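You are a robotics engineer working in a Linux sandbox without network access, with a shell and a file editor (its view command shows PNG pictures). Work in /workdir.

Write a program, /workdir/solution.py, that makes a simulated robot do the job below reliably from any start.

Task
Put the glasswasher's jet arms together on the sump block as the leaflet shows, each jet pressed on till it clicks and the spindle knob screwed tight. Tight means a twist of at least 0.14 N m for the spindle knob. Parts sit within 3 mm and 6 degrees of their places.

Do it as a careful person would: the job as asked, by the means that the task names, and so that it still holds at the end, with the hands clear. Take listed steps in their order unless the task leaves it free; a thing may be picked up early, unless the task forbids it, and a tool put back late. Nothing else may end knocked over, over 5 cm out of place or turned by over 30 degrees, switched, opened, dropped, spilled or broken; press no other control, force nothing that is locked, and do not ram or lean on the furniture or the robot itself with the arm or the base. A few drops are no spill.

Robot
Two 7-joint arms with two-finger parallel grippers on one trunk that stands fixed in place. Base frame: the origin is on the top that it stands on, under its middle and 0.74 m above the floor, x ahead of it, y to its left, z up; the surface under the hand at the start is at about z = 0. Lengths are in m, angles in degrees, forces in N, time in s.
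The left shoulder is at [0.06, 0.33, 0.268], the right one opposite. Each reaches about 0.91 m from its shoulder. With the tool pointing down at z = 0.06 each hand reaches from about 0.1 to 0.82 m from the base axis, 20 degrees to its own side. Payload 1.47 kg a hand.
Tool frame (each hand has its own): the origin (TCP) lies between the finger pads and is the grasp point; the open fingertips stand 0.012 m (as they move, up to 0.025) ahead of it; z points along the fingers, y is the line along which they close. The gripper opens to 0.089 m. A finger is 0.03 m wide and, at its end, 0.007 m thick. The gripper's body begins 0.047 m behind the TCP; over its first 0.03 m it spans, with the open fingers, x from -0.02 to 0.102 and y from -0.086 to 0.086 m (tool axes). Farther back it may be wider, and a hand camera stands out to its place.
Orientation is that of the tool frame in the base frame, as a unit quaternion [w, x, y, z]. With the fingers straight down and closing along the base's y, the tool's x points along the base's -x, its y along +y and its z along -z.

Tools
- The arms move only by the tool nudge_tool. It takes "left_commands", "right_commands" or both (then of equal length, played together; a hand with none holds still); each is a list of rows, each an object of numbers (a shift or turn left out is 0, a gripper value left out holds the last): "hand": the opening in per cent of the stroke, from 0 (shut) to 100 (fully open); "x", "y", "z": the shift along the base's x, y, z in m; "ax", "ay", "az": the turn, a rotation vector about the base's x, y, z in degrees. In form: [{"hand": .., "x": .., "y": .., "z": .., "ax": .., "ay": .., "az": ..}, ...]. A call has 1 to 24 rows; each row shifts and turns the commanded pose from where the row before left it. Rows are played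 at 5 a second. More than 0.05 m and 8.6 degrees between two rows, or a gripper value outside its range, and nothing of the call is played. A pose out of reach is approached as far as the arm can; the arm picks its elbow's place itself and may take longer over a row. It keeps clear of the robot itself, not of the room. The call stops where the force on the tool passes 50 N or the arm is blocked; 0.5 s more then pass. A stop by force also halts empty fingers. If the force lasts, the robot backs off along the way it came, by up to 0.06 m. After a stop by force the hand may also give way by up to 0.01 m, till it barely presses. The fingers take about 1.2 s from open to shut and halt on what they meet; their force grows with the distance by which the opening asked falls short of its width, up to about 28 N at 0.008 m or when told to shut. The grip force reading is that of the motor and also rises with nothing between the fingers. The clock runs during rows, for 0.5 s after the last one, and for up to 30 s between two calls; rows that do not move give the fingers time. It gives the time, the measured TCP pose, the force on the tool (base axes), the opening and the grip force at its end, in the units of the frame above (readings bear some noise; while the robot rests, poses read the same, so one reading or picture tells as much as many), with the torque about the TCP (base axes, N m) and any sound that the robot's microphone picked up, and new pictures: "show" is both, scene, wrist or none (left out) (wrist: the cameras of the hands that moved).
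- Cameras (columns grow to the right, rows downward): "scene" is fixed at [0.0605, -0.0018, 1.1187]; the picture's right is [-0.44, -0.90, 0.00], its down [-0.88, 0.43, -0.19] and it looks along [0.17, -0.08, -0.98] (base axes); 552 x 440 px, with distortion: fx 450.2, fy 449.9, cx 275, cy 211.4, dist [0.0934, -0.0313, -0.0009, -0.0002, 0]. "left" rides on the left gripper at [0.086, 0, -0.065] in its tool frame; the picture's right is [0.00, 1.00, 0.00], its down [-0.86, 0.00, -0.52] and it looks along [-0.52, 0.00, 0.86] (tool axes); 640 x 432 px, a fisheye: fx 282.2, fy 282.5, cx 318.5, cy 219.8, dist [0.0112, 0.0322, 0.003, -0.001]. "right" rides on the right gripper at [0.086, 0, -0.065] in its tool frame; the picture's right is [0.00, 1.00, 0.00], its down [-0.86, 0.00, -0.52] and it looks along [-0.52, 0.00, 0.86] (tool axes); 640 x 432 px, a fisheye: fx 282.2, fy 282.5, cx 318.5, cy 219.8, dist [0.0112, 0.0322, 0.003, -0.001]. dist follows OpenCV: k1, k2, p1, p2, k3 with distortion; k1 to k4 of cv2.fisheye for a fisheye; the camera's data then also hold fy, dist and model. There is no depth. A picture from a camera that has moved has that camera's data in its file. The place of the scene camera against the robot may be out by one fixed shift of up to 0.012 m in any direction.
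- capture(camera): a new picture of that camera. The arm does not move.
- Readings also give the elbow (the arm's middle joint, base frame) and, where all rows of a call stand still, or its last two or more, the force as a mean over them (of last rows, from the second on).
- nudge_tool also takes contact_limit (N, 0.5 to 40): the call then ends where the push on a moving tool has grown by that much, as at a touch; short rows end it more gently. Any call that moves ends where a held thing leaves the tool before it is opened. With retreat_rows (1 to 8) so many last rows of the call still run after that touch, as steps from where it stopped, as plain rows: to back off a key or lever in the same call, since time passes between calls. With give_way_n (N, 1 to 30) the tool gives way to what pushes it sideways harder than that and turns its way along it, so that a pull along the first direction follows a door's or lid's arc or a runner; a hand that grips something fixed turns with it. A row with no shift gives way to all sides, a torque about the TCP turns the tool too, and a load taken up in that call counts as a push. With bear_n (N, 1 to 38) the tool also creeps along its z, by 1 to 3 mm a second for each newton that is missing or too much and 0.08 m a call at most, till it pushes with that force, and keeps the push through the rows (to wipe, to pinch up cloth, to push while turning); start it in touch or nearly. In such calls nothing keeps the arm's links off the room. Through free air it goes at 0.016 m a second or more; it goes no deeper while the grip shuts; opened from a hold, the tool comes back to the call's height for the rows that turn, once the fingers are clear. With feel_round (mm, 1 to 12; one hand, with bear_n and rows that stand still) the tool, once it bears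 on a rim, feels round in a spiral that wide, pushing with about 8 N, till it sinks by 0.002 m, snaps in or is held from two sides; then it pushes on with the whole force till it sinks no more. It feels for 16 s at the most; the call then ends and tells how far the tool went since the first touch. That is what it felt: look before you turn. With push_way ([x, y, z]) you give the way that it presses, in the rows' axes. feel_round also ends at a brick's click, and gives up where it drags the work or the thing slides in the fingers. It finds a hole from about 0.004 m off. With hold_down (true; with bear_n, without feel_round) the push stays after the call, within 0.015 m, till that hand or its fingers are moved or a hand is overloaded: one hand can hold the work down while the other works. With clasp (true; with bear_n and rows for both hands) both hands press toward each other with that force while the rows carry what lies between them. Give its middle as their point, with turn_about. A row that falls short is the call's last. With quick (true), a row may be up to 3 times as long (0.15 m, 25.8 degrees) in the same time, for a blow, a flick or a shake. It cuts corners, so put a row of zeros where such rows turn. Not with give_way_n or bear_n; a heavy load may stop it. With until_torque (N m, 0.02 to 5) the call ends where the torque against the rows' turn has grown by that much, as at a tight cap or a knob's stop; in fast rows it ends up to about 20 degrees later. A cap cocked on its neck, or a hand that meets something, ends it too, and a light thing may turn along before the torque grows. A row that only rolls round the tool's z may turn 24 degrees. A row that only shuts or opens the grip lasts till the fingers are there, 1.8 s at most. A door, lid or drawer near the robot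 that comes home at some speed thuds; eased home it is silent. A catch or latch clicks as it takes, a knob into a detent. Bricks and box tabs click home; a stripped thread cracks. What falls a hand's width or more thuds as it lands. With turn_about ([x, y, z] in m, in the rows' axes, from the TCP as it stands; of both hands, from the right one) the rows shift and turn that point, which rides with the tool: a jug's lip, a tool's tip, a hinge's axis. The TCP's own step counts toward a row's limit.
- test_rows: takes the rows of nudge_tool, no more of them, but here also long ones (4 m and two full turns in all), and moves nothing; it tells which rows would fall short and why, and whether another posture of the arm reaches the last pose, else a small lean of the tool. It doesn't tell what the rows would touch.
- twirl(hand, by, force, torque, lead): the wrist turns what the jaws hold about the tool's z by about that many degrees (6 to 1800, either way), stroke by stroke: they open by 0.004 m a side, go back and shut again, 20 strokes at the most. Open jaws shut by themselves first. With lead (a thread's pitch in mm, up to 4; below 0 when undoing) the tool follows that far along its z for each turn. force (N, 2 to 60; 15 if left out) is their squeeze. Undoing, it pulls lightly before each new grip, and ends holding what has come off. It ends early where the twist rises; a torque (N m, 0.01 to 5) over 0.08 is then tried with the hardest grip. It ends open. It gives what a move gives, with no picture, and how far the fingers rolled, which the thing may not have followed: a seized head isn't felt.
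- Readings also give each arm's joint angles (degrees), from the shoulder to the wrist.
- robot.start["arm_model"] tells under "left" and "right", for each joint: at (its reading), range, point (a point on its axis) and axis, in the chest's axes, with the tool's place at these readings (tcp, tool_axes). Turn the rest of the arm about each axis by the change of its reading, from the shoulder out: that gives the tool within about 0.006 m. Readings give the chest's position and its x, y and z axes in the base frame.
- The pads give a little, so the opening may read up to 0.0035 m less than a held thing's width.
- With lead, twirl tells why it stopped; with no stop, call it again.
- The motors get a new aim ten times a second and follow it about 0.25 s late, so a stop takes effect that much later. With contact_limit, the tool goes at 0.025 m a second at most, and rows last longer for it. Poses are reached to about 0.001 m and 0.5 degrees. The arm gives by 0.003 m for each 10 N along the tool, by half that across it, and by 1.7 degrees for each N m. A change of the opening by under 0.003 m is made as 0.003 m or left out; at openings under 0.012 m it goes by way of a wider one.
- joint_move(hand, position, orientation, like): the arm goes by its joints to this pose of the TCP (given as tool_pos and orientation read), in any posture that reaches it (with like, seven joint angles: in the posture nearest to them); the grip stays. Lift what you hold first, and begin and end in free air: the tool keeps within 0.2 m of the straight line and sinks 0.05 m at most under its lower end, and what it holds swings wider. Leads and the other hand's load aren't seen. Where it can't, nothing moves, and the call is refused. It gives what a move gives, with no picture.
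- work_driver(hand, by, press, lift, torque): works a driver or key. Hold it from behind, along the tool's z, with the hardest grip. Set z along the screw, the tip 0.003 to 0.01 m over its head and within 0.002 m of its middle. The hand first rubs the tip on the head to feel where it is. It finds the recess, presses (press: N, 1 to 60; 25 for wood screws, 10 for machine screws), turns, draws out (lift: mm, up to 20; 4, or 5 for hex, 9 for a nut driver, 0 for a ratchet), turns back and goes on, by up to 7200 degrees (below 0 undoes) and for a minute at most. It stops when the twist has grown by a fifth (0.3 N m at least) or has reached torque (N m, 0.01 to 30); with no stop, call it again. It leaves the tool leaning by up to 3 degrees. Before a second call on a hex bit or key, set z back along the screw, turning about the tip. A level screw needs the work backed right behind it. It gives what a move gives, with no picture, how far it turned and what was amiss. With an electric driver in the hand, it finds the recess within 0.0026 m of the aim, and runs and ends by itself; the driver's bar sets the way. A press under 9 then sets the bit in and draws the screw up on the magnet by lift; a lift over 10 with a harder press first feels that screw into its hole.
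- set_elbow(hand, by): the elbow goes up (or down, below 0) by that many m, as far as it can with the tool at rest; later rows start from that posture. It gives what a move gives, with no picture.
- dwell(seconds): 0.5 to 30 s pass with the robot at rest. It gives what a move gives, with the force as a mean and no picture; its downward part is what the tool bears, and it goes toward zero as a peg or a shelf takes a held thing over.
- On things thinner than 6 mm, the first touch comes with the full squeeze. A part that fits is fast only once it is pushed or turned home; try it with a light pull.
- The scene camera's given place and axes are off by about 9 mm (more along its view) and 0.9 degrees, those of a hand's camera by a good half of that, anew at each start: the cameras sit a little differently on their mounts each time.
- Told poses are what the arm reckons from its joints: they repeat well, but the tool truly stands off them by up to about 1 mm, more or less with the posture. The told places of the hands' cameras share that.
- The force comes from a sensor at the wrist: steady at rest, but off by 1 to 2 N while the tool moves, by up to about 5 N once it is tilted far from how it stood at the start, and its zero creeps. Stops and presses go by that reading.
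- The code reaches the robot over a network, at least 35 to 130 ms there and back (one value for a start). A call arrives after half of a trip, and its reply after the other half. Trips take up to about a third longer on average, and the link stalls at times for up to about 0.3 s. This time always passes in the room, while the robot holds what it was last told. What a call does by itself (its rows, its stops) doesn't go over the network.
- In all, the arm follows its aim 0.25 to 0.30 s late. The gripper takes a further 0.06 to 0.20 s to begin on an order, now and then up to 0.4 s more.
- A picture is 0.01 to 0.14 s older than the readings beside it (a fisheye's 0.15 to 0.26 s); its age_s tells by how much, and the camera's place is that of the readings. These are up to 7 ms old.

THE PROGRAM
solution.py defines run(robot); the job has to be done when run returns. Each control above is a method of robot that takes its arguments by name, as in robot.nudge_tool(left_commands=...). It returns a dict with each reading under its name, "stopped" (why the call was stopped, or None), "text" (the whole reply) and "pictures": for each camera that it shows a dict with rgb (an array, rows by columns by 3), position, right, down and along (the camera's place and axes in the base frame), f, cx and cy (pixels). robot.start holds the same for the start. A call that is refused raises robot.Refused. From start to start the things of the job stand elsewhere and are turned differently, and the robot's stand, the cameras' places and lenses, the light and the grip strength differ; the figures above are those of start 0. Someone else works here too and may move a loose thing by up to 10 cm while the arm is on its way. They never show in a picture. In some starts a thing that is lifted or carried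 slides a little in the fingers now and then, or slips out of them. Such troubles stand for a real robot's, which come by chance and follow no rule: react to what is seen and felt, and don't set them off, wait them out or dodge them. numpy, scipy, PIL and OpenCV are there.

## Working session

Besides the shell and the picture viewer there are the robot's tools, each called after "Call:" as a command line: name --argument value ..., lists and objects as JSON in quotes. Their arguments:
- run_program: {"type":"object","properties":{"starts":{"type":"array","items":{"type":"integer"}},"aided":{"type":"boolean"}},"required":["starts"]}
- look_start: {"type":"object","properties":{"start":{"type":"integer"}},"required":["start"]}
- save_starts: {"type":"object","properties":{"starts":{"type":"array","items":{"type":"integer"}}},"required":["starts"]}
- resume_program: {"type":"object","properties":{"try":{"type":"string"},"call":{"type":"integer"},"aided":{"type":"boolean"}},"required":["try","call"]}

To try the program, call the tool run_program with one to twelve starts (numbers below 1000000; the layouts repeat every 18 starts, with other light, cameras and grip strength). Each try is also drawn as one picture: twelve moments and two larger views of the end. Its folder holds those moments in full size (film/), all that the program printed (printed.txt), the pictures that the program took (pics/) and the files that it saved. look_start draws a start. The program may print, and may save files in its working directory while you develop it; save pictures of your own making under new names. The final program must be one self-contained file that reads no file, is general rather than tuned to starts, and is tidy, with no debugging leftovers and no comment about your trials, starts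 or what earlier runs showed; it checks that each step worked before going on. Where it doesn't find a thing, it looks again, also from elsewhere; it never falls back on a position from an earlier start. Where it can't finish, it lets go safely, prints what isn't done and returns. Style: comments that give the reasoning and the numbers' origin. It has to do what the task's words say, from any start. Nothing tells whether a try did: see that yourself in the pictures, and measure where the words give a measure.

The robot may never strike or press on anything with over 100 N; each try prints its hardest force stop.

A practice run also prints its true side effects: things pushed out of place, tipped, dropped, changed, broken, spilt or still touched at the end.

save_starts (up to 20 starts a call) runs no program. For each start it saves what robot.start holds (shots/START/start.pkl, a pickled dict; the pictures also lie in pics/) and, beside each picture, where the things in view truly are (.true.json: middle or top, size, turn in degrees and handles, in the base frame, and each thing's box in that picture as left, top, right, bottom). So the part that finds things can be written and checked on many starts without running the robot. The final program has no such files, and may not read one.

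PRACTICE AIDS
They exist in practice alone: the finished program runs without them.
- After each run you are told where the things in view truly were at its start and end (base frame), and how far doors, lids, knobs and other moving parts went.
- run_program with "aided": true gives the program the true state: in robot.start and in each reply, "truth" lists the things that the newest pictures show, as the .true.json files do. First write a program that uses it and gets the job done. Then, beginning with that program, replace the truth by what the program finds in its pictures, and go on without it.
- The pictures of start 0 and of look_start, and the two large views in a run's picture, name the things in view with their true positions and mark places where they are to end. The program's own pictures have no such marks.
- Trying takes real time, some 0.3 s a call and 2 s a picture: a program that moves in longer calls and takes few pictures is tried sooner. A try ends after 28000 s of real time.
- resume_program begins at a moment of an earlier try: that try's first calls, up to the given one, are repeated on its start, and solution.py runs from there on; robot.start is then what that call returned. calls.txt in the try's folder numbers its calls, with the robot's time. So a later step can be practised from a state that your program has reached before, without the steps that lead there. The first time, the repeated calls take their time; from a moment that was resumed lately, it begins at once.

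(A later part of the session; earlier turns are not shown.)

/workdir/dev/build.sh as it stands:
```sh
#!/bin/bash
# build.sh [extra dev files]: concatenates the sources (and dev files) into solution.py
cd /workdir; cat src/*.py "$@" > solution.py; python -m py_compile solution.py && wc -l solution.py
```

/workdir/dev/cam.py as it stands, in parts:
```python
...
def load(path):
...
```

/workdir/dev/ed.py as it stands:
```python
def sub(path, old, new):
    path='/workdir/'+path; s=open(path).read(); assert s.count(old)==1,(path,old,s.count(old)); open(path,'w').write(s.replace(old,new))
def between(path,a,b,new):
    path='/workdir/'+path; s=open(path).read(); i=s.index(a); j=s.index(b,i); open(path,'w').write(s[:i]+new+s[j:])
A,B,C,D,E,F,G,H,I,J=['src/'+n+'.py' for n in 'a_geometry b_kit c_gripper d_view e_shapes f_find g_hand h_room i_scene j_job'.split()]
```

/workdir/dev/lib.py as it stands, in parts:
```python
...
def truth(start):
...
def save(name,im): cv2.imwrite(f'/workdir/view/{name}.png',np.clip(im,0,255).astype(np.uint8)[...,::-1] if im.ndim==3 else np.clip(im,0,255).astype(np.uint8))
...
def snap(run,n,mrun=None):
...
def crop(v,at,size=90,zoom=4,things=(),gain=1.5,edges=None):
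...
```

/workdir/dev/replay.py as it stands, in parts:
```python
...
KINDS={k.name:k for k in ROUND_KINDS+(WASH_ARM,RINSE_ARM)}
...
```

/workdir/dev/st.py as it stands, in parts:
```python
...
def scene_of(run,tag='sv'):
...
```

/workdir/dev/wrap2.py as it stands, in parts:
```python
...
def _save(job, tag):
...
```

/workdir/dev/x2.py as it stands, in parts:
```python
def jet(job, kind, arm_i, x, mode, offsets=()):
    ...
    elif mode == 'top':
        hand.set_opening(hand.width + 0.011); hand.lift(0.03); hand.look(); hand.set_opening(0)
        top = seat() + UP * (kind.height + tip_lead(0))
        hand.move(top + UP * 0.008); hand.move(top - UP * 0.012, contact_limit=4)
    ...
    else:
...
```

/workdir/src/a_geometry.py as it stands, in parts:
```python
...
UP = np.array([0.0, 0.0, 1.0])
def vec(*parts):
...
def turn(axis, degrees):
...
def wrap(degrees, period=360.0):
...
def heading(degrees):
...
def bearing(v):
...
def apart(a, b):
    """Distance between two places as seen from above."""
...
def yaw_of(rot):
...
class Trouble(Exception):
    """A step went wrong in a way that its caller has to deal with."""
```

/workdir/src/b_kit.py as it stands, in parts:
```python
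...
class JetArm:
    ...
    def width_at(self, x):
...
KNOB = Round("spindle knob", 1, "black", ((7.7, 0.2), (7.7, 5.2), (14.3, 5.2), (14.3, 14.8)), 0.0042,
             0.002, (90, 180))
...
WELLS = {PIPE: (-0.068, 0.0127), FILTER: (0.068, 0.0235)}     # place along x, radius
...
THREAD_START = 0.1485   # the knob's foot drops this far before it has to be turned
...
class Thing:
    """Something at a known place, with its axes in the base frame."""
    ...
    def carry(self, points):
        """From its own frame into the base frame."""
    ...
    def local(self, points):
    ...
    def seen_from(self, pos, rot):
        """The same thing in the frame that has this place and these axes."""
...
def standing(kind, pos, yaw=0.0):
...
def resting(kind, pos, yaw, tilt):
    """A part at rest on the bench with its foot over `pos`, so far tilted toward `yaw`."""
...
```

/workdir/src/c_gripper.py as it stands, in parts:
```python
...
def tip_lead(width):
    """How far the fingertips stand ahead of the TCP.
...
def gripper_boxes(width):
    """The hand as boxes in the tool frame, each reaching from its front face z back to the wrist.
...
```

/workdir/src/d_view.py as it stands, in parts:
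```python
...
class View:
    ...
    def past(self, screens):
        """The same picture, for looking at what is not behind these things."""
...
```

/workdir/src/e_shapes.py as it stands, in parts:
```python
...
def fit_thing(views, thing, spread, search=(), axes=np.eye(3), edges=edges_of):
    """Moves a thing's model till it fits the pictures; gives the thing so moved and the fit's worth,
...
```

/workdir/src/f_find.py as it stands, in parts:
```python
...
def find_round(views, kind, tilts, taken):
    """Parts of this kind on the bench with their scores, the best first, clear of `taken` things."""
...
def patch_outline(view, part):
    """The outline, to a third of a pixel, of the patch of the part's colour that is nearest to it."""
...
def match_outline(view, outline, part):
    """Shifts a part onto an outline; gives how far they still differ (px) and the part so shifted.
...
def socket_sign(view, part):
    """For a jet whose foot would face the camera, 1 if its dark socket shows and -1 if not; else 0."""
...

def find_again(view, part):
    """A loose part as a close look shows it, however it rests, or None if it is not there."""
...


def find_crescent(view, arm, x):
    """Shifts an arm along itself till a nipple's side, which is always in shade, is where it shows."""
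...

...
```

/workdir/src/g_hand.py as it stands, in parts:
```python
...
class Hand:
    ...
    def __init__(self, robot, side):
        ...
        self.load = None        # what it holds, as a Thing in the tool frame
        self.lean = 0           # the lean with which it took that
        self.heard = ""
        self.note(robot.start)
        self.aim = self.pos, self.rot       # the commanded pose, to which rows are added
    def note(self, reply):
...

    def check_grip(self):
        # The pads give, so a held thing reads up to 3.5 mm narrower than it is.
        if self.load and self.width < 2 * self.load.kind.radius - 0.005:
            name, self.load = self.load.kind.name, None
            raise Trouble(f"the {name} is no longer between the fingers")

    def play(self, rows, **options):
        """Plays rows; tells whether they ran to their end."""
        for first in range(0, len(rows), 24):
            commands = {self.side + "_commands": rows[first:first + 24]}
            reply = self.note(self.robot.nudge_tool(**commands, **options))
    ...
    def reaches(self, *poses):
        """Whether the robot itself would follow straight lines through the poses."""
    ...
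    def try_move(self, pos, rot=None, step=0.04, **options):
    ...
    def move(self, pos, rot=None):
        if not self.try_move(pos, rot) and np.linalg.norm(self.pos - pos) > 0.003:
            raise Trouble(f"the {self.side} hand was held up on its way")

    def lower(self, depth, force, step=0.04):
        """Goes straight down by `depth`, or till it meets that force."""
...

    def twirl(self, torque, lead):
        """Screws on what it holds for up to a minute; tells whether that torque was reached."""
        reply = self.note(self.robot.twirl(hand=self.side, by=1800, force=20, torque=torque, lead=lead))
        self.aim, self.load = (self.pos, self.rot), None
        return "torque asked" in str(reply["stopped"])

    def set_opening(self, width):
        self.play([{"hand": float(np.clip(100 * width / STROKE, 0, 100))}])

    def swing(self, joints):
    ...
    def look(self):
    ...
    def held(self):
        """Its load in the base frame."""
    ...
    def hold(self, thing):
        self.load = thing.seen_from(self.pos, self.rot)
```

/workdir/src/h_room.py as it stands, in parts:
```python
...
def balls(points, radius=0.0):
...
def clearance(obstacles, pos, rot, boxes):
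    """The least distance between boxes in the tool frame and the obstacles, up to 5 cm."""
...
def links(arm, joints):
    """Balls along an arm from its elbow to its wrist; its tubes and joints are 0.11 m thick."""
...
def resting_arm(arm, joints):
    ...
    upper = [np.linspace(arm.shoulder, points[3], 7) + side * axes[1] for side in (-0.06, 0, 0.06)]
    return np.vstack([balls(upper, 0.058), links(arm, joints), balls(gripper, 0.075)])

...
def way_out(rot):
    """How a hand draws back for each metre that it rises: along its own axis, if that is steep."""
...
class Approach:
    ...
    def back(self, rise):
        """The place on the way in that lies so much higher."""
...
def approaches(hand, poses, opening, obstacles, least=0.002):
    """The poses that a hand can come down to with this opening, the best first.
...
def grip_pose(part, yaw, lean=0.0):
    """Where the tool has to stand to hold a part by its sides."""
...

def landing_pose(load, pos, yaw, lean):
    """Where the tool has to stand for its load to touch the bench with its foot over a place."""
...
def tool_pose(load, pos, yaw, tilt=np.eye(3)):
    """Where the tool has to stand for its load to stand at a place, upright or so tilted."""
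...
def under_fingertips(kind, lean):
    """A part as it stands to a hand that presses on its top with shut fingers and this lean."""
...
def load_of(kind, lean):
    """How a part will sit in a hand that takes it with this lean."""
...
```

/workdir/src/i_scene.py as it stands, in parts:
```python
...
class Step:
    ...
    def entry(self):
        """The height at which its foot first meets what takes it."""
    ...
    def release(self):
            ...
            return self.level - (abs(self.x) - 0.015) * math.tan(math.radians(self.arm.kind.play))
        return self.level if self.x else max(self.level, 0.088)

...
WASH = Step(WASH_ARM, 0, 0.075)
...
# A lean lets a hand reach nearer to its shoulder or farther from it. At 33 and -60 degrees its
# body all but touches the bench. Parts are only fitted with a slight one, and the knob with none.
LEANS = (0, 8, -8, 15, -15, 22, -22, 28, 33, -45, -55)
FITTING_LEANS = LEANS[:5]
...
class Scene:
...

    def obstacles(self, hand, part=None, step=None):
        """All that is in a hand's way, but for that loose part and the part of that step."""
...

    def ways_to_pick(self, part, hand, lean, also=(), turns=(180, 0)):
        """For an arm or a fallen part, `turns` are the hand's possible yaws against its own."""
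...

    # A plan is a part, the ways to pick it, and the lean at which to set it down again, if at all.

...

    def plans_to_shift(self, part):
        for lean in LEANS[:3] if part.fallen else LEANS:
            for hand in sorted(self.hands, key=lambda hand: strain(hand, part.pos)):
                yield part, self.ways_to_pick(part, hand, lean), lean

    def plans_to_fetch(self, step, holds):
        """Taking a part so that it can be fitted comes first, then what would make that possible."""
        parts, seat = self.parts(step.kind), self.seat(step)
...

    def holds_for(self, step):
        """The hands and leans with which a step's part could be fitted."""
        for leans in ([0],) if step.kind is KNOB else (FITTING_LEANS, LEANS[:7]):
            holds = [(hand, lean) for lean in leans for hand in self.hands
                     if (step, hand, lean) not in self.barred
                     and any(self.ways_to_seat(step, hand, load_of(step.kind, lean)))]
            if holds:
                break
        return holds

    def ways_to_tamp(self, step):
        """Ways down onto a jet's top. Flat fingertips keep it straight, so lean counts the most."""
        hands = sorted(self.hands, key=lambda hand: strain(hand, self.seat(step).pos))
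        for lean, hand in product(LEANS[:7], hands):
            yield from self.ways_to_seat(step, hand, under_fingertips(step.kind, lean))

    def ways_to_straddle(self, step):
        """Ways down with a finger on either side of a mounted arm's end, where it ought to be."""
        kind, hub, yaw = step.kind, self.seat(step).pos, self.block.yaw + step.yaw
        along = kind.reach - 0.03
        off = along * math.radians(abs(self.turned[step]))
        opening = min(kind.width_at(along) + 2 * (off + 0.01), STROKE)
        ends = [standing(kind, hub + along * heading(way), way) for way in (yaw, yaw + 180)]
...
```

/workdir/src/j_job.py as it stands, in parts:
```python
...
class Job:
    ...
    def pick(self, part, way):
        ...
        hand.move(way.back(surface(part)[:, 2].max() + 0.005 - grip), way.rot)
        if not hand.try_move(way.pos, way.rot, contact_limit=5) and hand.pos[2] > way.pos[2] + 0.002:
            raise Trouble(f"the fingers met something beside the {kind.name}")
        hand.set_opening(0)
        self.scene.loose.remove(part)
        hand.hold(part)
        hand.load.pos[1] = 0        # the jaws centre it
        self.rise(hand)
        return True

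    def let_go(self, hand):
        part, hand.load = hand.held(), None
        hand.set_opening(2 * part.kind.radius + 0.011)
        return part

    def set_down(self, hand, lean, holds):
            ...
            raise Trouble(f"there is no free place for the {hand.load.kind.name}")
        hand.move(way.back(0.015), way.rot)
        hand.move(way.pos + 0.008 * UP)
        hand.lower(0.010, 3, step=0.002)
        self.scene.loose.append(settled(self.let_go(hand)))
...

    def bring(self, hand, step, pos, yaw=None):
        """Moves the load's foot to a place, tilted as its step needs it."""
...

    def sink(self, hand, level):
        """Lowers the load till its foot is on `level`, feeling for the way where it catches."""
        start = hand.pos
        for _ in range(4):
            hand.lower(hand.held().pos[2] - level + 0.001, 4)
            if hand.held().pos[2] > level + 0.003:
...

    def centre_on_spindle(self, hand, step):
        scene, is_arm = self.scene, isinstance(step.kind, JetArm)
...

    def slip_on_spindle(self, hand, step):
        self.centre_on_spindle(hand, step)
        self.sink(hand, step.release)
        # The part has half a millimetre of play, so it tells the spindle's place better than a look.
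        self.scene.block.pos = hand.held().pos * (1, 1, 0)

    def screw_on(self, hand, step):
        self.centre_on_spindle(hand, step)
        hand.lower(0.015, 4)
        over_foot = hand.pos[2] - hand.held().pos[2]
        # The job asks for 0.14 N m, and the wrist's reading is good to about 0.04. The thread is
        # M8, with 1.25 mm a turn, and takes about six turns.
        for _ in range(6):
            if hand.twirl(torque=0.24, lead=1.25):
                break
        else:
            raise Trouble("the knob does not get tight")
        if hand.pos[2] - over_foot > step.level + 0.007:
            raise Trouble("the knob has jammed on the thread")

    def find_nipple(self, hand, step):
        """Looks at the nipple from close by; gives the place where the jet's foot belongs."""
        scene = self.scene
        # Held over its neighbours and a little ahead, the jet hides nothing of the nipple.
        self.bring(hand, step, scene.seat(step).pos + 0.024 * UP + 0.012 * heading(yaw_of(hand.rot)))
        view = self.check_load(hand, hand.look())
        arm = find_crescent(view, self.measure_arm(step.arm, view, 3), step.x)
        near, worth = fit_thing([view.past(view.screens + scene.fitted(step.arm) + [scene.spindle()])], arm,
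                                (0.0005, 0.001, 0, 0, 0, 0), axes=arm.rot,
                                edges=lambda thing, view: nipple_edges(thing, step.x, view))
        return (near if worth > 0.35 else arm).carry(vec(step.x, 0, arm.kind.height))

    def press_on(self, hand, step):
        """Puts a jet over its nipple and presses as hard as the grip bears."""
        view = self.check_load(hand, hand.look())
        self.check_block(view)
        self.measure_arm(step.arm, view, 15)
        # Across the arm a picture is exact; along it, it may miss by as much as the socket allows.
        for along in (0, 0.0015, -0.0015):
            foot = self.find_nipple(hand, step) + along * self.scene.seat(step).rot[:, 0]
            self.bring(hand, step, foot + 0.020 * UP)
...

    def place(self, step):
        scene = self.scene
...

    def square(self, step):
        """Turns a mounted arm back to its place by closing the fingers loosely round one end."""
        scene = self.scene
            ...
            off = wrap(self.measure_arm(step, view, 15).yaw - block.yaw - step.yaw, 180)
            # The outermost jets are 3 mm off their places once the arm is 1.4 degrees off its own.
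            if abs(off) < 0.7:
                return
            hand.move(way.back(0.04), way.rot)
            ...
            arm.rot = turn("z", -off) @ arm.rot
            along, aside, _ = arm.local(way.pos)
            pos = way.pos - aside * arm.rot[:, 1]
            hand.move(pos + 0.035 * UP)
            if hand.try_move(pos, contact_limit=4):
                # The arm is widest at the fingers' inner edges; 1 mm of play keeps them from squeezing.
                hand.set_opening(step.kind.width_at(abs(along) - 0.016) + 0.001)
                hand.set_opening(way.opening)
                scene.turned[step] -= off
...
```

View /workdir/view/k.png

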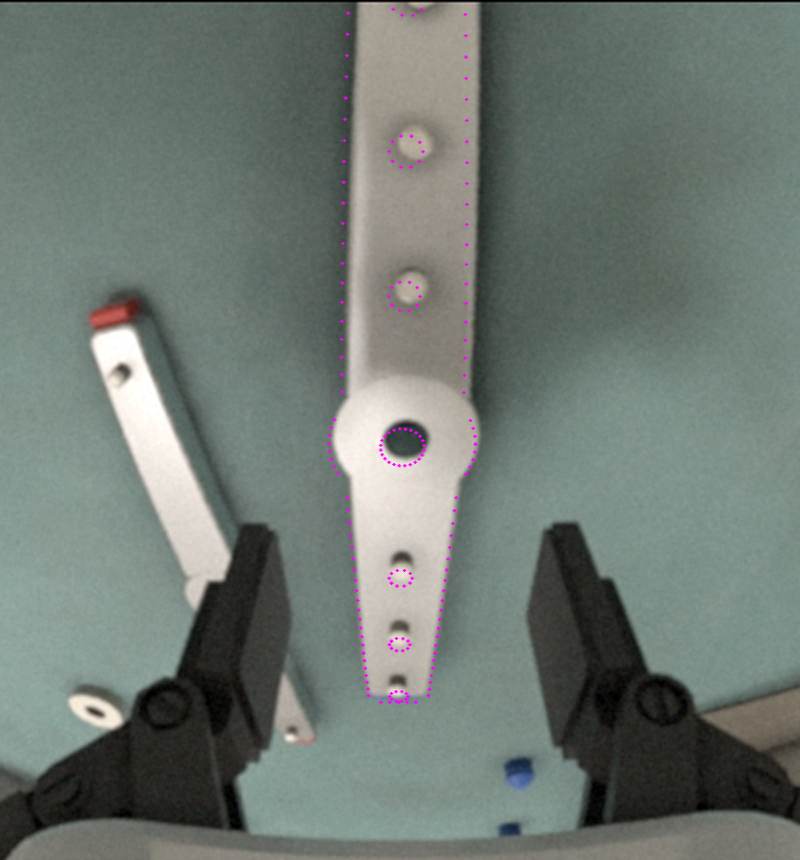

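```bash
cd /workdir && cat > /tmp/e2.py <<'EOF'
exec(open('/workdir/dev/ed.py').read())
# ---- find_again
between(F,'def find_again(view, part):','def find_crescent','''def rests(part, tilt, step):
    """The part at rest with this tilt and its middle where it is, turned every so many degrees."""
    for yaw in range(0, 360, step) if tilt % 180 else (part.yaw,):
        pose = resting(part.kind, part.middle, yaw, tilt)
        yield Thing(part.kind, pose.pos + (part.middle - pose.middle) * (1, 1, 0), pose.rot)


def fit_loose(view, part):
    search = ((0, 0.009, 0.001), (1, 0.009, 0.001))
    if isinstance(part.kind, JetArm):
        search += ((5, 1.8, 0.6),)
    symmetric = isinstance(part.kind, Round) and not 10 < part.tilt < 170
    return fit_thing([view], part, (0.003, 0.003, 0, 0, 0, 0 if symmetric else 2), search)


def rate_by_edges(view, part):
    """Ways of resting as (rating, worth, part), for black parts, which merge with their shadows."""
    seen, worth = fit_loose(view, part)
    yield worth + 0.1, worth, seen
    for tilt in (0, *part.kind.tilts):
        for pose in rests(part, tilt, 15):
            seen, worth = fit_loose(view, pose)
            # Upside down the knob has the same outline; that its collar is found as well decides.
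            yield worth + 0.25 * (tilt == 180), worth, seen


def rate_by_outline(view, part, outline):
    """Edges that are found speak for a way of resting, an outline that differs speaks against it."""
    seen, worth = fit_loose(view, part)
    fits = [(seen, worth, 0.1 - min(match_outline(view, outline, seen)[0], 1.2))]
    for tilt in (0, *part.kind.tilts):
        misfit, pose = min((match_outline(view, outline, pose) for pose in rests(part, tilt, 6)),
                           key=lambda pair: pair[0])
        fits.append((*fit_thing([view], pose, (0.001, 0.001, 0, 0, 0, 0)), -min(misfit, 1.2)))
    return [(worth + bonus + 0.3 * socket_sign(view, seen), worth, seen)
            for seen, worth, bonus in fits if apart(seen.middle, part.middle) < 0.03]


def find_again(view, part):
    """A loose part as a close look shows it, however it rests, or None if it is not there."""
    if isinstance(part.kind, JetArm):
        seen, worth = fit_loose(view, part)
    else:
        outline = None if part.kind.colour == "black" else patch_outline(view, part)
        rated = rate_by_edges(view, part) if outline is None else rate_by_outline(view, part, outline)
        _, worth, seen = max(rated, key=lambda entry: entry[0], default=(0, 0, None))
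    return seen if worth > 0.4 else None


''')
# ---- hand
sub(A,'''    """A step went wrong in a way that its caller has to deal with."""
''','''    """A step went wrong in a way that its caller has to deal with."""


class HeldUp(Trouble):
    """The robot would not or could not make a move."""
''')
sub(G,'''        self.lean = 0           # the lean with which it took that
''','''        self.lean = 0           # the lean with which it took that
        self.girth = 0.0        # the opening at which it holds that
''')
between(G,'    def check_grip','    def play','''    def check_grip(self):
        if self.load and self.width < self.girth - 0.003:
            name, self.girth = self.load.kind.name, self.width
            # On a thing the grip reads 20 N or more; fingers that are still closing read next to none.
            if self.width > 0.003 and self.reply[self.side + "_grasp_force"] > 10:
                raise Trouble(f"the {name} has slid in the fingers")
            self.load = None
            raise Trouble(f"the {name} is no longer between the fingers")

''')
sub(G,'raise Trouble(f"the {self.side} hand was held up','raise HeldUp(f"the {self.side} hand was held up')
between(G,'    def twirl','    def set_opening','''    def twirl(self, torque, lead):
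        """Screws on what stands between the fingers for a minute; tells whether it got that tight."""
        reply = self.note(self.robot.twirl(hand=self.side, by=1800, force=20, torque=torque, lead=lead))
        self.aim = self.pos, self.rot
        if self.width < 0.003:
            raise Trouble("there is nothing to turn between the fingers")
        return "torque asked" in str(reply["stopped"])

''')
sub(G,'''        self.load = thing.seen_from(self.pos, self.rot)''','''        self.load, self.girth = thing.seen_from(self.pos, self.rot), self.width''')
# ---- room
sub(H,'''    return np.vstack([balls(upper, 0.058), links(arm, joints), balls(gripper, 0.075)])''',
'''    # The robot's own control wants some room between its arms.
    return np.vstack([balls(upper, 0.058), links(arm, joints), balls(gripper, 0.075)]) + (0, 0, 0, 0.008)''')
sub(H,'''def landing_pose''','''def girth(part, pos):
    """How wide a part is between fingers that stand at a place."""
    kind, beyond = part.kind, abs(part.local(pos)[0]) - 0.0165
    return kind.width_at(beyond) if isinstance(kind, JetArm) and beyond > kind.radius else 2 * kind.radius


def landing_pose''')
# ---- scene
sub(I,'''        return self.level if self.x else max(self.level, 0.088)''','''        if self.kind is KNOB:
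            return THREAD_START
        return self.level if self.x else max(self.level, 0.088)''')
sub(I,"Parts are only fitted with a slight one, and the knob with none.","Parts are fitted with a slight one wherever that will do.")
between(I,'    def ways_to_pick','    # A plan is a part','''    def ways_to_pick(self, part, hand, lean, also=(), turns=(180, 0), along=0.0):
        """For an arm or a fallen part, `turns` are the hand's possible yaws against its own.

        An arm may be taken so far `along` from its hub.
        """
        obstacles = np.vstack([self.obstacles(hand, part), *also])
        spot = Thing(part.kind, part.carry(vec(along, 0, 0)), part.rot)
        any_yaw = isinstance(part.kind, Round) and not part.fallen
        yaws = range(0, 360, 10) if any_yaw else np.add(part.yaw, turns)
        poses = [(*grip_pose(spot, yaw, lean), 0) for yaw in yaws]
        # A part is found to within a millimetre, so a tight spot may be entered with 3 mm a side.
        for gap in (0.006, 0.003):
            yield from approaches(hand, poses, girth(part, spot.pos) + 2 * gap, obstacles)
        # The pads are wide enough to take it even if they stop 7 mm short.
        poses = [(pos - 0.007 * heading(yaw_of(rot)), rot, 0) for pos, rot, _ in poses if any_yaw]
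        yield from approaches(hand, poses, 2 * (part.kind.radius + 0.003), obstacles)

''')
between(I,'    def plans_to_shift','    def plans_to_fetch','''    def plans_to_shift(self, part):
        # The grip bears an arm's weight up to 8 cm from its hub, should the hub be out of reach.
        spots = (0, 0.05, -0.05, 0.08, -0.08) if isinstance(part.kind, JetArm) else (0,)
        for along, lean, hand in product(spots, LEANS[:3] if part.fallen else LEANS, self.handiest(part.pos)):
            yield part, self.ways_to_pick(part, hand, lean, along=along), lean

''')
sub(I,'''    def obstacles(self''','''    def handiest(self, pos):
        return sorted(self.hands, key=lambda hand: strain(hand, pos))

    def obstacles(self''')
between(I,'    def holds_for','    def ways_to_straddle','''    def holds_for(self, step):
        """The hands and leans with which a step's part could be fitted."""
        refused = {hand for barred, hand, _ in self.barred if barred is step}
        for hands, leans in product(([hand for hand in self.hands if hand not in refused], self.hands),
                                    (FITTING_LEANS, LEANS[:7])):
            holds = [(hand, lean) for lean in leans for hand in hands
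                     if (step, hand, lean) not in self.barred
                     and any(self.ways_to_seat(step, hand, load_of(step.kind, lean)))]
            if holds:
                break
        return holds

    def ways_to_tamp(self, step):
        """Ways down onto a jet's top. Flat fingertips keep it straight, so lean counts the most."""
        for lean, hand in product(LEANS[:9], self.handiest(self.seat(step).pos)):
            yield from self.ways_to_seat(step, hand, under_fingertips(step.kind, lean))

    def ways_to_twirl(self, step):
        for hand in self.handiest(self.block.pos):
            yield from self.ways_to_seat(step, hand, load_of(step.kind, 0))

''')
# ---- job
sub(J,'''        hand.set_opening(0)
        self.scene.loose.remove(part)''','''        hand.set_opening(0)
        # The pads give, so a held thing reads up to 3.5 mm narrower than it is.
        if not -0.005 < hand.width - girth(part, hand.pos) < 0.003:
            hand.set_opening(max(way.opening, hand.width + 0.006))
            raise Trouble(f"the fingers did not close on the {kind.name} as they should")
        self.scene.loose.remove(part)''')
sub(J,'''        hand.set_opening(2 * part.kind.radius + 0.011)
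        return part''','''        hand.set_opening(hand.width + 0.011)
        return part''')
sub(J,'''        hand.move(way.back(0.015), way.rot)
        hand.move(way.pos + 0.008 * UP)
        hand.lower(0.010, 3, step=0.002)''','''        # A load that has slid may hang lower than it is thought to.
        hand.move(way.back(0.025), way.rot)
        hand.move(way.pos + 0.018 * UP)
        hand.lower(0.020, 3, step=0.002)''')
between(J,'    def bring(self','    def sink','''    def pose_for(self, hand, step, pos, yaw=None):
        """The tool's pose with the load's foot at a place, tilted as its step needs it."""
        tilt = self.scene.tilt(step)
        yaw = bearing(tilt.T @ hand.held().rot[:, 0]) if yaw is None else yaw
        return tool_pose(hand.load, pos, yaw, tilt)

    def bring(self, hand, step, pos, yaw=None):
        hand.move(*self.pose_for(hand, step, pos, yaw))

    def bring_near(self, hand, step, pos, offsets):
        """Takes the load off a place by the first offset, ahead and to the left, that has room."""
        obstacles, boxes = self.scene.obstacles(hand), gripper_boxes(hand.width)
        for offset in offsets:
            pose = self.pose_for(hand, step, pos + turn("z", yaw_of(hand.rot)) @ vec(offset, 0))
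            if clearance(obstacles, *pose, boxes) > 0.005 and hand.reaches(pose):
                return hand.move(*pose)
        return self.bring(hand, step, pos)

''')
between(J,'    def centre_on_spindle','    def find_nipple','''    def slip_on_spindle(self, hand, step):
        scene, is_arm = self.scene, isinstance(step.kind, JetArm)
        # The load would hide the spindle, so it is first held ahead of it or, if long, beside it.
        self.bring_near(hand, step, vec(scene.block.pos[:2], step.entry + 0.02),
                        [(0.02, 0)] * (not is_arm) + [(0.02, 0.035), (0.02, -0.035)])
        block, worth = self.measure_block(self.check_load(hand, hand.look()), spindle_edges, 0.004)
        if worth < 0.4:
            raise Trouble("the spindle is not where it was")
        scene.block, yaw = block, hand.held().yaw
        if is_arm:
            yaw += wrap(scene.seat(step).yaw - yaw, 180)
        self.bring(hand, step, vec(block.pos[:2], step.entry + 0.005), yaw)
        self.sink(hand, step.release)
        # The part has half a millimetre of play, so it tells the spindle's place better than a look.
        scene.block.pos = hand.held().pos * (1, 1, 0)

    def knob_level(self, hand, step):
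        """The height of the knob's foot on the spindle, whose known place makes one picture enough."""
        scene = self.scene
        halfway = standing(KNOB, vec(scene.block.pos[:2], (step.level + step.release) / 2))
        knob, worth = fit_thing([hand.look()], halfway, (0.0003, 0.0003, 0.003, 0, 0, 0), ((2, 0.007, 0.001),))
        if worth < 0.35:
            scene.done.remove(step)
            raise Trouble("the spindle knob is not on the spindle")
        return knob.pos[2]

    def tighten(self, step):
        """Screws the knob down from the start of its thread."""
        way = self.go_over(self.scene.ways_to_twirl(step))
        if not way:
            raise Trouble("no hand reaches the spindle knob")
        hand = way.hand
        hand.move(way.back(0.06), way.rot)
        self.knob_level(hand, step)
        hand.move(way.back(0.02))
        for _ in range(6):
            # From 4 mm lower the pads hold the knob however far down it is, and in one call they
            # do not follow it down as far as the slip ring.
            pos = way.pos - 0.004 * UP
            if not hand.try_move(pos, contact_limit=5) and hand.pos[2] > pos[2] + 0.002:
                raise Trouble("the fingers met something beside the spindle knob")
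            # The job asks for 0.14 N m, and the wrist's reading is good to about 0.04. The thread
            # is M8, with 1.25 mm a turn, and takes about six turns.
            if hand.twirl(torque=0.24, lead=1.25):
                break
        else:
            raise Trouble("the spindle knob does not get tight")
        hand.move(way.back(0.06))
        if self.knob_level(hand, step) > (step.level + step.release) / 2:
            raise Trouble("the spindle knob has jammed on its thread")
        self.rise(hand)

''')
sub(J,'''        self.bring(hand, step, scene.seat(step).pos + 0.024 * UP + 0.012 * heading(yaw_of(hand.rot)))
''','''        self.bring_near(hand, step, scene.seat(step).pos + 0.024 * UP, [(0.012, 0)])
''')
between(J,'    def place(self','    def square','''    def put_on(self, hand, step):
        way = self.go_over(self.scene.ways_to_seat(step, hand, hand.load))
        if not way:
            raise HeldUp(f"the {step.kind.name} cannot be brought to its seat")
        if step.arm:
            self.press_on(hand, step)
        elif step.kind in WELLS:
            self.put_in_well(hand, step)
        else:
            self.slip_on_spindle(hand, step)

    def place(self, step):
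        scene = self.scene
        self.clear_ahead(step)
        hand = self.fetch(step)
        try:
            self.put_on(hand, step)
        except HeldUp:
            scene.barred.add((step, hand, hand.lean))
            raise
        self.let_go(hand)
        hand.try_move(hand.aim[0] + 0.06 * way_out(hand.rot))
        # What counts for a jet is its click, and the knob is looked at when it is tightened.
        seated = step.arm or step.kind is KNOB or self.shows_seated(hand.look(), step)
        self.rise(hand)
        if not (seated or self.shows_seated(hand.look(), step)):
            raise Trouble(f"the {step.kind.name} has not stayed on its seat")
        scene.done.append(step)

    def fit(self, step):
        if step not in self.scene.done:
            self.place(step)
        if step.kind is KNOB:
            self.tighten(step)
        elif step.arm and step not in self.scene.clicked:
            self.tamp(step)

''')
sub(J,'by closing the fingers loosely round one end','by closing the fingers on one end')
sub(J,'''        for _ in range(4):
            way = self.go_over(scene.ways_to_straddle''','''        # The outermost jets are 3 mm off their places once the arm is 1.4 degrees off its own.
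        for allowed in (0.5, 0.7, 0.9, 1.1, 1.3):
            way = self.go_over(scene.ways_to_straddle''')
sub(J,'''            # The outermost jets are 3 mm off their places once the arm is 1.4 degrees off its own.
            if abs(off) < 0.7:''','''            if abs(off) < allowed:''')
sub(J,'''            along, aside, _ = arm.local(way.pos)
            pos = way.pos - aside * arm.rot[:, 1]''','''            pos = way.pos - arm.local(way.pos)[1] * arm.rot[:, 1]''')
sub(J,'''                # The arm is widest at the fingers' inner edges; 1 mm of play keeps them from squeezing.
                hand.set_opening(step.kind.width_at(abs(along) - 0.016) + 0.001)
''','''                hand.set_opening(0)
''')
EOF
python /tmp/e2.py && dev/build.sh && cat > /tmp/k5.py <<'EOF'
exec(open('/workdir/dev/replay.py').read())
out=pickle.load(open('/tmp/black.pkl','rb'))
for name,n,k,at,t in out:
    v=snap('/workdir/runs/'+name,n); p=standing(KINDS[k],at); t0=time.time()
    rated=sorted(rate_by_edges(v,p),key=lambda e:-e[0]); b=rated[0]; o=next(e for e in rated if abs(e[2].tilt-b[2].tilt)>10)
    bad=t and abs(t['tilt']-b[2].tilt)>10
    if bad or b[0]-o[0]<0.2 or b[1]<0.55 or b[2].tilt>10: print(name,n,k,t and t['tilt'],'-> %.0f %.2f (%.2f) next %.0f %.2f'%(b[2].tilt,b[1],b[0],o[2].tilt,o[0]),t and round(1e3*apart(t['centre'],b[2].middle),1),'t%.1f'%(time.time()-t0),'BAD' if bad else '',flush=True)
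print(len(out))
import os
for run in sorted(glob.glob('/workdir/runs/030*')):
    name=os.path.basename(run); fs=fits(name)
    for f in fs:
        if f['who']=='shows_seated' and f['kind'] is KNOB:
            v=snap(run,f['n']); b=f['at']-f['d']
            k,w=fit_thing([v],standing(KNOB,vec(b[:2],0.1447)),(0.0003,0.0003,0.003,0,0,0),((2,0.007,0.001),)); print(name,(1e3*(k.pos-b*(1,1,0))).round(1),round(w,2))
EOF
python /tmp/k5.py
```

```text
2065 solution.py
018_start58 640 spindle knob 0 -> 0 0.61 (0.71) next 180 0.58 0.8 t1.2 
024_start66 782 spindle knob 0 -> 0 0.68 (0.78) next 180 0.59 1.5 t1.2 
028_start75 231 overflow pipe None -> 0 0.54 (0.64) next 90 0.40 None t1.1 
030_start70 809 spindle knob 180 -> 180 0.68 (0.93) next 0 0.77 0.7 t1.2 
030_start76 778 spindle knob 90 -> 90 0.66 (0.66) next 180 0.43 2.0 t1.3 
030_start76 823 spindle knob 90 -> 90 0.70 (0.70) next 0 0.51 1.9 t1.2 
030_start76 868 spindle knob 90 -> 90 0.74 (0.74) next 180 0.49 1.9 t1.2 
030_start76 913 spindle knob 90 -> 90 0.68 (0.68) next 0 0.56 1.9 t1.2 
030_start76 958 spindle knob 90 -> 90 0.66 (0.66) next 180 0.48 1.8 t1.2 
030_start76 978 spindle knob 90 -> 90 0.69 (0.69) next 180 0.48 0.4 t1.2 
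62
030_start68 [  0.7  -2.7 146.1] 0.58
030_start72 [ -1.2  -2.9 142.5] 0.59
030_start73 [ -0.3  -1.7 142.9] 0.61
030_start79 [ -1.   -3.8 143.9] 0.67
030_start89 [ -0.7  -2.  146.2] 0.5
```

```bash
cd /workdir && cat dev/t_sv.py; ls -d runs/013* runs/014* | wc -l; (python dev/t_dry.py runs/013* > /tmp/d1.txt 2>&1 &) ; python dev/t_dry.py runs/014* > /tmp/d2.txt 2>&1; sleep 100; cat /tmp/d1.txt /tmp/d2.txt
```

```text
exec(open('/workdir/dev/st.py').read())
for run in sys.argv[1:]:
    run=run.split('/')[-1]; job,s=scene_of(run); sc=job.scene; T=truth(s); errs=[]
    for p in sc.loose:
        c=[t for t in T if t['name']==p.kind.name]
        errs.append(min((apart(t['centre'],p.pos) for t in c),default=9)*1e3)
    F=sc.fixed; W=F[(F[:,3]==0)&(F[:,2]>0.6)]
    print(run,s%18,'n',len(sc.loose),'err',np.sort(errs)[-3:].round(1),'blk',sc.block.pos[:2].round(4),round(sc.block.yaw,1),'lf',sc.leaflet.pos[:2].round(2),round(sc.leaflet.yaw),'walls',W[:,0].max().round(2),W[:,1].min().round(2),W[:,1].max().round(2),[l.split()[-1] for l in open(f'runs/{run}/log.txt') if l.startswith(('CAL','cpu'))])
18
0 ovL fiR slR reR15 >(0.12,0.15,l15,t0) waL blR blR blR blL blR blR spR spL8 >(0.15,0.00,l8,t0) riL reRt reRt slL spR | swings [24, 44] t=15
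1 ovR fiR slR waL blR blR blR blLt blR8 blR22t >(0.12,0.15,l22,t0) blRt spLt reR >(0.18,0.03,l0,t0) reL8t >(0.27,0.06,l8,t0) riL reR reR slR spR15 | swings [22, 43] t=14
2 ovR fiR15 slR blL >(0.51,0.42,l0,t0) waL blR blR blR blL blR8 blL spR reL >(0.15,0.03,l0,t0) riL reR reR15 slR8 spR | swings [24, 38] t=13
3 ovR fiR8 slR waL blR blR blR blLt blR8 blL8 spR riL reR reR slR spR | swings [19, 38] t=12
4 ovR fiR slR spL15t >(0.54,0.24,l15,t0) spR15 >(0.54,-0.45,l15,t0) waL blR blR blR blL blR blL8 spR riR-15 reR reR8 slR spL | swings [20, 39] t=12
5 ovR fiL8^0.22 slR waL blR blR blR blL blR blL spR riL reR reL8t slRt spR15t | swings [29, 39] t=12
6 ovR fiR slR reL22t >(0.33,0.03,l22,t0) waL blR blR blR blR blR blL spR8 riL reR reR slR spR | swings [16, 35] t=12
7 ovL8t fiR slL waL blR blR blR blL blR blR spR reR >(0.15,0.15,l0,t0) riL reR reR slL8 spR | swings [24, 40] t=15
8 ovR fiR slR blL >(0.15,0.00,l0,t0) blL22 >(0.54,0.45,l22,t0) reR >(0.15,0.15,l0,t0) waL blR blR blR blL blR8 blLt spR28t >(0.15,0.03,l28,t0) spR riL reR reR slR spR | swings [27, 48] t=14
9 ovR fiR8 slRt waL blR blR blR blL blR blL spR riL reR8t reR15 slL8 spR | swings [22, 35] t=14
10 ovR fiR15 slL blR15 >(0.54,-0.45,l15,t0) waL blL@50 blL blL8@30[T8] blL blR8@30[T8] blR spR reL8 >(0.27,0.09,l8,t0) riR-15t reR reR slR22 >(0.54,-0.45,l22,t0) slR spR15 | swings [25, 42] t=13
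11 ovR fiR slR blL8 >(0.15,0.03,l8,t0) waL blR blR blL^0.25 blR8 blL8t blR22 >(0.42,-0.48,l22,t0) blR spR28 >(0.39,-0.51,l28,t0) spR riL reR reR slL spR | swings [26, 45] t=13
12 ovR8 fiR slR spL22 >(0.54,0.30,l22,t0) waL blR blR blR blL blR blL spR reL >(0.15,0.00,l0,t0) riL reR reRt slR spL | swings [29, 39] t=14
13 ovR fiR slR spR22 >(0.15,0.12,l22,t0) blL22t >(0.42,0.39,l22,t0) reL >(0.42,-0.03,l0,t0) waL^0.25 blR blR blR blR blR blL spR riR reR reR22[T28] slR spR | swings [16, 41] t=18
14 ovR fiR slR waL blR blR blR blL blR8 blL8 spR8 riL28 >(0.15,0.00,l28,t0) riR reR reR slR spR | swings [19, 40] t=13
15 ovR fiL8^0.25 slR blL >(0.54,0.36,l0,t0) spL22 >(0.54,0.45,l22,t0) reR15t >(0.21,-0.60,l15,t0) waL blR blL blR blL blR blL8t spL reR >(0.48,-0.48,l0,t0) riR reR reR slR spR | swings [38, 46] t=17
16 ovL fiL8^0.22 slR waL blR blR blR blR blR blL spR8t riR15 reR reR15 slL spR | swings [19, 33] t=12
17 ovR fiR15t slR spR22 >(0.18,-0.03,l22,t0) waL blR blR blR blR blR8 blR8 spR riR-15t reR reR8[T8] slL spR | swings [9, 40] t=13
```

```bash
cd /workdir && cat > /tmp/k6.py <<'EOF'
exec(open('/workdir/dev/replay.py').read())
import os
ims=[]
for run in sorted(glob.glob('/workdir/runs/030*')):
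    name=os.path.basename(run); fs=fits(name)
    for f in fs:
        if f['who']=='shows_seated' and f['kind'] is KNOB:
            v=snap(run,f['n']); b=f['at']-f['d']
            k,w=fit_thing([v],standing(KNOB,vec(b[:2],0.141)),(0.002,0.002,0,0,0,0),((0,0.004,0.001),(1,0.004,0.001))); print(name,(b*1e3).round(1),(1e3*k.pos).round(1),round(w,2),'tool',(v.tool_pos*1e3).round(1),round(yaw_of(v.tool_rot)),[(t['centre'],t['tilt']) for t in v.truth if t['name'] in(KNOB.name,'sump block')])
            ims.append(crop(v,k.middle,55,3,[k],1.6))
save('k',np.hstack(ims))
EOF
python /tmp/k6.py
```

```text
030_start68 [ 324.6 -167.5  140. ] [ 325.2 -168.2  141. ] 0.58 tool [ 325.  -166.1  228.2] 89 [([0.325, -0.168, 0.149], 0)]
030_start72 [ 325.9 -167.1  140. ] [ 324.7 -168.9  141. ] 0.49 tool [ 324.5 -167.6  228.9] 85 [([0.325, -0.168, 0.149], 0)]
030_start73 [ 324.9 -167.6  140. ] [ 324.7 -168.1  141. ] 0.53 tool [ 324.2 -166.8  227.4] 79 [([0.325, -0.167, 0.149], 0)]
030_start79 [ 325.7 -167.   140. ] [ 324.7 -168.7  141. ] 0.57 tool [ 324.7 -169.4  227.5] 82 [([0.325, -0.167, 0.149], 0)]
030_start89 [ 324.4 -267.6  140. ] [ 324.5 -268.5  141. ] 0.52 tool [ 324.9 -266.8  227.5] 63 [([0.325, -0.267, 0.149], 0)]
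```

View /workdir/view/k.png

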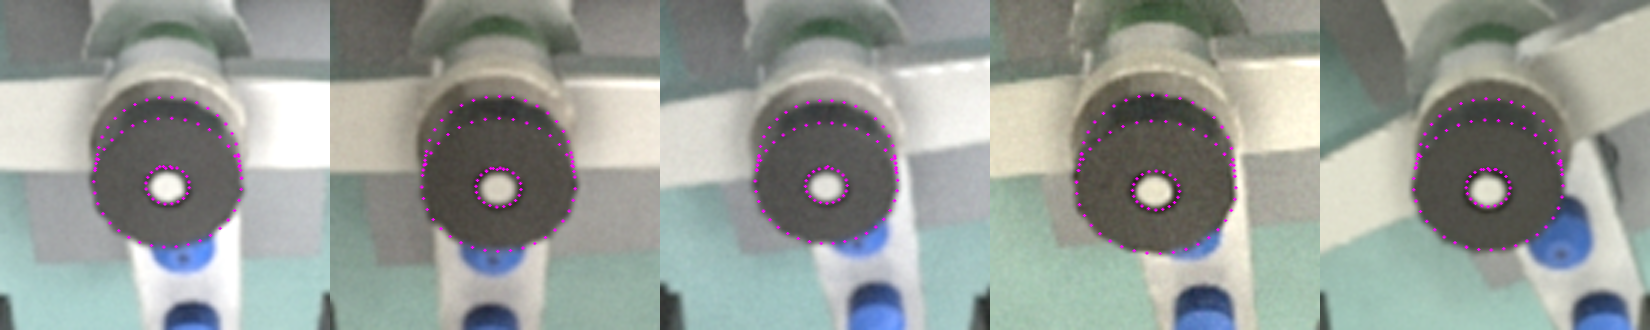

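```bash
cd /workdir && cat > /tmp/e3.py <<'EOF'
exec(open('/workdir/dev/ed.py').read())
between(J,'    def knob_level','    def find_nipple','''    def tighten(self, step):
        """Screws the knob down from the start of its thread."""
        scene = self.scene
        way = self.go_over(scene.ways_to_twirl(step))
        if not way:
            raise Trouble("no hand reaches the spindle knob")
        hand, halfway = way.hand, (step.level + step.release) / 2
        hand.move(way.back(0.06), way.rot)
        if fit_thing([hand.look()], standing(KNOB, vec(scene.block.pos[:2], halfway)),
                     (0.001, 0.001, 0.003, 0, 0, 0), ((2, 0.007, 0.001),))[1] < 0.35:
            scene.done.remove(step)
            raise Trouble("the spindle knob is not on the spindle")
        hand.move(way.back(0.02))
        for _ in range(6):
            # From 4 mm lower the pads hold the knob however far down it is, and in one call they
            # do not follow it down as far as the slip ring.
            hand.straddle(way.pos - 0.004 * UP, hand.aim[1], KNOB)
            # The job asks for 0.14 N m, and the wrist's reading is good to about 0.04. The thread
            # is M8, with 1.25 mm a turn, and takes about six turns.
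            if hand.twirl(torque=0.24, lead=1.25):
                break
        else:
            raise Trouble("the spindle knob does not get tight")
        # A jammed thread feels tight as well, so a touch on its top has to show that it is down.
        hand.move(way.back(0.022))
        hand.set_opening(0)
        hand.lower(0.02, 3, step=0.002)
        if hand.pos[2] - tip_lead(0) - KNOB.height > halfway:
            raise Trouble("the spindle knob has jammed on its thread")
        self.rise(hand)

''')
sub(J,'''        if not hand.try_move(way.pos, way.rot, contact_limit=5) and hand.pos[2] > way.pos[2] + 0.002:
            raise Trouble(f"the fingers met something beside the {kind.name}")
''','''        hand.straddle(way.pos, way.rot, kind)
''')
sub(G,'''    def lower(self''','''    def straddle(self, pos, rot, kind):
        """Goes down with a finger on either side of a part."""
        if not self.try_move(pos, rot, contact_limit=5) and self.pos[2] > pos[2] + 0.002:
            raise Trouble(f"the fingers met something beside the {kind.name}")

    def lower(self''')
EOF
python /tmp/e3.py; cat dev/t_survey.py | head -30; cat dev/x9.py
```

```text
exec(open('dev/lib.py').read())
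for run in sorted(glob.glob('runs/006_*')):
    vs=survey_views(run); T=truth(int(run.split('start')[1])); t0=time.time()
    blk=find_block(vs); lf=find_leaflet(vs); print(run,'block',blk.pos.round(3),round(blk.yaw,1),'leaflet',lf.pos.round(3),lf.yaw.__round__(1),np.round(find_bench(vs),2))
    taken=[blk,lf]; out=[]
    def err(th):
        c=[t for t in T if t['name']==th.kind.name]; t=min(c,key=lambda t:apart(t['centre'],th.pos)); return '%.0f'%(1e3*apart(t['centre'],th.pos))+(' %.1fdeg'%wrap(th.yaw-t['yaw'],180) if 'arm' in t['name'] else '')
    for k in (WASH_ARM,RINSE_ARM):
        a=find_jet_arm(vs,k); out.append(k.name+' '+err(a)); taken.append(a)
    for k in ROUND_KINDS:
        f=find_round(vs,k,taken); out.append(k.name.split()[0]+' '+' '.join('%.2f/%s'%(s,err(t)) for s,t in f)); taken+=[t for s,t in f[:k.count]]
    print('   ',' | '.join(out),'t=%.1f'%(time.time()-t0))


def run(robot):
    job = Job(robot); sc = job.scene; job.survey()
    rng = np.random.default_rng(int(abs(sc.block.pos[:2]).sum() * 1e6))
    spots = [vec(x, y, 0) for x in np.arange(0.15, 0.56, 0.02) for y in np.arange(-0.1, 0.42, 0.02)]
    todo = [p for p in sc.loose if isinstance(p.kind, Round) and p.kind is not RING]
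    rng.shuffle(todo)
    for part in todo:
        way = job.go_over(w for h in sorted(job.hands, key=lambda h: strain(h, part.pos)) for w in sc.ways_to_pick(part, h, 0))
        if not way: continue
        h = way.hand
        try:
            if not job.pick(part, way): continue
            ob = sc.obstacles(h); low = ob[ob[:, 2] < 0.2]
            room = np.array([(np.hypot(*(low[:, :2] - s[:2]).T) - low[:, 3]).min() for s in spots])
            for i in np.argsort(-room)[:200:7]:
                lean = rng.uniform(-60, -35)
                poses = [(landing_pose(h.load, spots[i], y, lean)[0] + 0.03 * UP, pointing_down(y, lean), 0) for y in range(0, 360, 30)]
                w = job.go_over(approaches(h, poses, 0.06, ob))
                if w: break
            h.move(w.pos + rng.uniform(0, 0.06) * UP, w.rot)
            p = job.let_go(h); sc.loose.append(standing(p.kind, vec(p.pos[:2], 0))); job.rise(h)
        except Trouble as e: print('T', e); job.rise(h)
    views = job.look_round(LOOKOUTS[0]) + job.look_round(LOOKOUTS[1])
    sc.find_all(views); _save(job, 'drop')
    for part in [p for p in sc.loose if isinstance(p.kind, Round)]:
        print('FOUND', part.kind.name, part.middle.round(3), round(part.tilt), round(part.yaw))
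        plans = sc.plans_to_right(part) if part.fallen else sc.plans_to_shift(part)
        way = job.go_over(w for _, ways, _ in plans for w in ways)
        if not way: print('NOWAY'); continue
        way.hand.move(way.back(0.07), way.rot); way.hand.look(); print('HOVER', robot.n); job.rise(way.hand)
```

```bash
cd /workdir && cat > dev/x10.py <<'EOF'


def run(robot):
    job = Job(robot); sc = job.scene; job.survey()
    rng = np.random.default_rng(int(abs(sc.block.pos[:2]).sum() * 1e6))
    def grab(step):
        hand = job.fetch(step); job.check_load(hand, hand.look())
    for n in range(4):
        print('STEP', n)
        if not job.insist(grab, WASH): print('Not done: recover'); break
        if n == 3: break
        hand = next(h for h in job.hands if h.load)
        goal = vec(sc.block.pos[:2], 0.29); frac = rng.uniform(0.1, 1.0); start = hand.aim[0]
        to = start + (goal - start) * frac; rows = hand.rows((to, turn('z', rng.uniform(-25, 25)) @ hand.aim[1]), step=0.049)
        rows = [dict(r) for r in rows]; rows[max(len(rows) - 3, 0)]['hand'] = 100
        hand.load = None; hand.aim = to, hand.aim[1]
        hand.play(rows); hand.play([{}] * 3); hand.aim = hand.pos, hand.rot
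        print('DROPPED at', to.round(3)); job.survey()
        print('TRUTH', [(t['centre'], t['yaw'], t['tilt']) for t in robot.truth or [] if t['name'] == 'wash arm']); _save(job, 'drop%d' % n)
    job.retire()
EOF
dev/build.sh dev/x10.py dev/wrap.py dev/wrap2.py; cat > /tmp/sv.py <<'EOF'
exec(open('/workdir/dev/st.py').read())
for run in sorted(glob.glob('/workdir/runs/01[34]*')+glob.glob('/workdir/runs/030*')):
    name=run.split('/')[-1]; job,s=scene_of(name); T=truth(s)
    ns=[int(f.split('snap_')[1].split('_')[0]) for f in sorted(glob.glob(run+'/snap_*.pkl'))[:10]]
    vs=[snap(run,n).past([job.scene.block]) for n in ns]; taken=[job.scene.block,job.scene.leaflet]+[t for t in job.scene.loose if isinstance(t.kind,JetArm)]
    t=[t for t in T if t['name']==KNOB.name]
    print(name,[(round(float(sc),2),round(1e3*apart(p.pos,t[0]['centre']),1) if t else None) for sc,p in find_round(vs,KNOB,(0,),taken)],flush=True)
EOF
python /tmp/sv.py
```

```text
2213 solution.py
013_start36 [(0.9, 6.1), (0.53, 196.4), (0.46, 285.0), (0.41, 305.4)]
013_start37 [(0.92, 1.7), (0.6, 136.1), (0.48, 264.7), (0.47, 373.6)]
013_start38 [(0.93, 1.1), (0.57, 99.6), (0.49, 106.2), (0.48, 343.8)]
013_start39 [(0.93, 0.9), (0.5, 134.4), (0.48, 496.6), (0.48, 370.6)]
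013_start40 [(0.98, 3.2), (0.54, 218.9), (0.51, 326.5), (0.4, 232.8)]
013_start41 [(0.93, 0.5), (0.71, 148.7), (0.61, 300.2), (0.48, 249.3), (0.42, 207.0)]
013_start42 [(0.91, 0.7), (0.59, 430.3), (0.51, 131.7), (0.41, 338.9)]
013_start43 [(0.92, 2.1), (0.49, 319.2), (0.47, 79.5), (0.44, 272.5)]
013_start44 [(0.93, 1.2), (0.53, 128.2), (0.44, 73.6)]
014_start45 [(0.94, 1.7), (0.54, 98.0), (0.49, 334.2), (0.48, 80.3), (0.46, 211.1)]
014_start46 [(0.9, 0.8), (0.58, 235.9), (0.48, 96.6), (0.46, 324.7)]
014_start47 [(0.94, 1.7), (0.51, 89.2), (0.45, 74.0)]
014_start48 [(0.9, 5.3), (0.49, 178.0), (0.47, 145.6), (0.46, 134.6)]
014_start49 [(0.86, 3.1), (0.52, 100.0), (0.47, 327.9)]
014_start50 [(0.93, 1.0), (0.53, 241.7), (0.52, 156.5), (0.49, 305.3)]
014_start51 [(0.93, 2.3), (0.67, 164.1), (0.53, 431.8), (0.51, 205.3), (0.48, 339.2)]
014_start52 [(0.93, 1.8), (0.52, 156.0), (0.48, 388.0), (0.47, 126.8), (0.43, 370.5), (0.41, 457.7)]
014_start53 [(0.95, 2.2), (0.53, 141.0), (0.51, 245.3), (0.47, 279.4)]
030_start68 [(0.9, 1.8), (0.53, 240.8), (0.51, 158.0), (0.48, 302.4)]
030_start69 [(0.9, 2.7), (0.64, 164.9), (0.48, 204.0), (0.47, 338.3), (0.47, 428.2)]
030_start70 [(0.94, 3.0), (0.56, 160.9), (0.5, 134.7), (0.47, 372.3)]
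030_start72 [(0.96, 1.2), (0.55, 196.9), (0.48, 284.1)]
030_start73 [(0.89, 2.9), (0.54, 134.3), (0.49, 264.1), (0.48, 373.8)]
030_start74 [(0.94, 2.5), (0.62, 98.2), (0.51, 344.0), (0.47, 107.7), (0.4, 120.4)]
030_start76 [(0.89, 3.2), (0.57, 212.5), (0.53, 327.3), (0.43, 233.5)]
030_start78 [(0.92, 0.9), (0.64, 430.9), (0.5, 135.0)]
030_start79 [(0.93, 1.5), (0.49, 316.3), (0.47, 79.1)]
030_start82 [(0.89, 2.3), (0.53, 234.6), (0.49, 97.8), (0.48, 323.3)]
030_start85 [(0.92, 3.5), (0.56, 99.8), (0.48, 324.5)]
030_start89 [(0.93, 0.5), (0.52, 242.7), (0.52, 142.1), (0.5, 277.0)]
```

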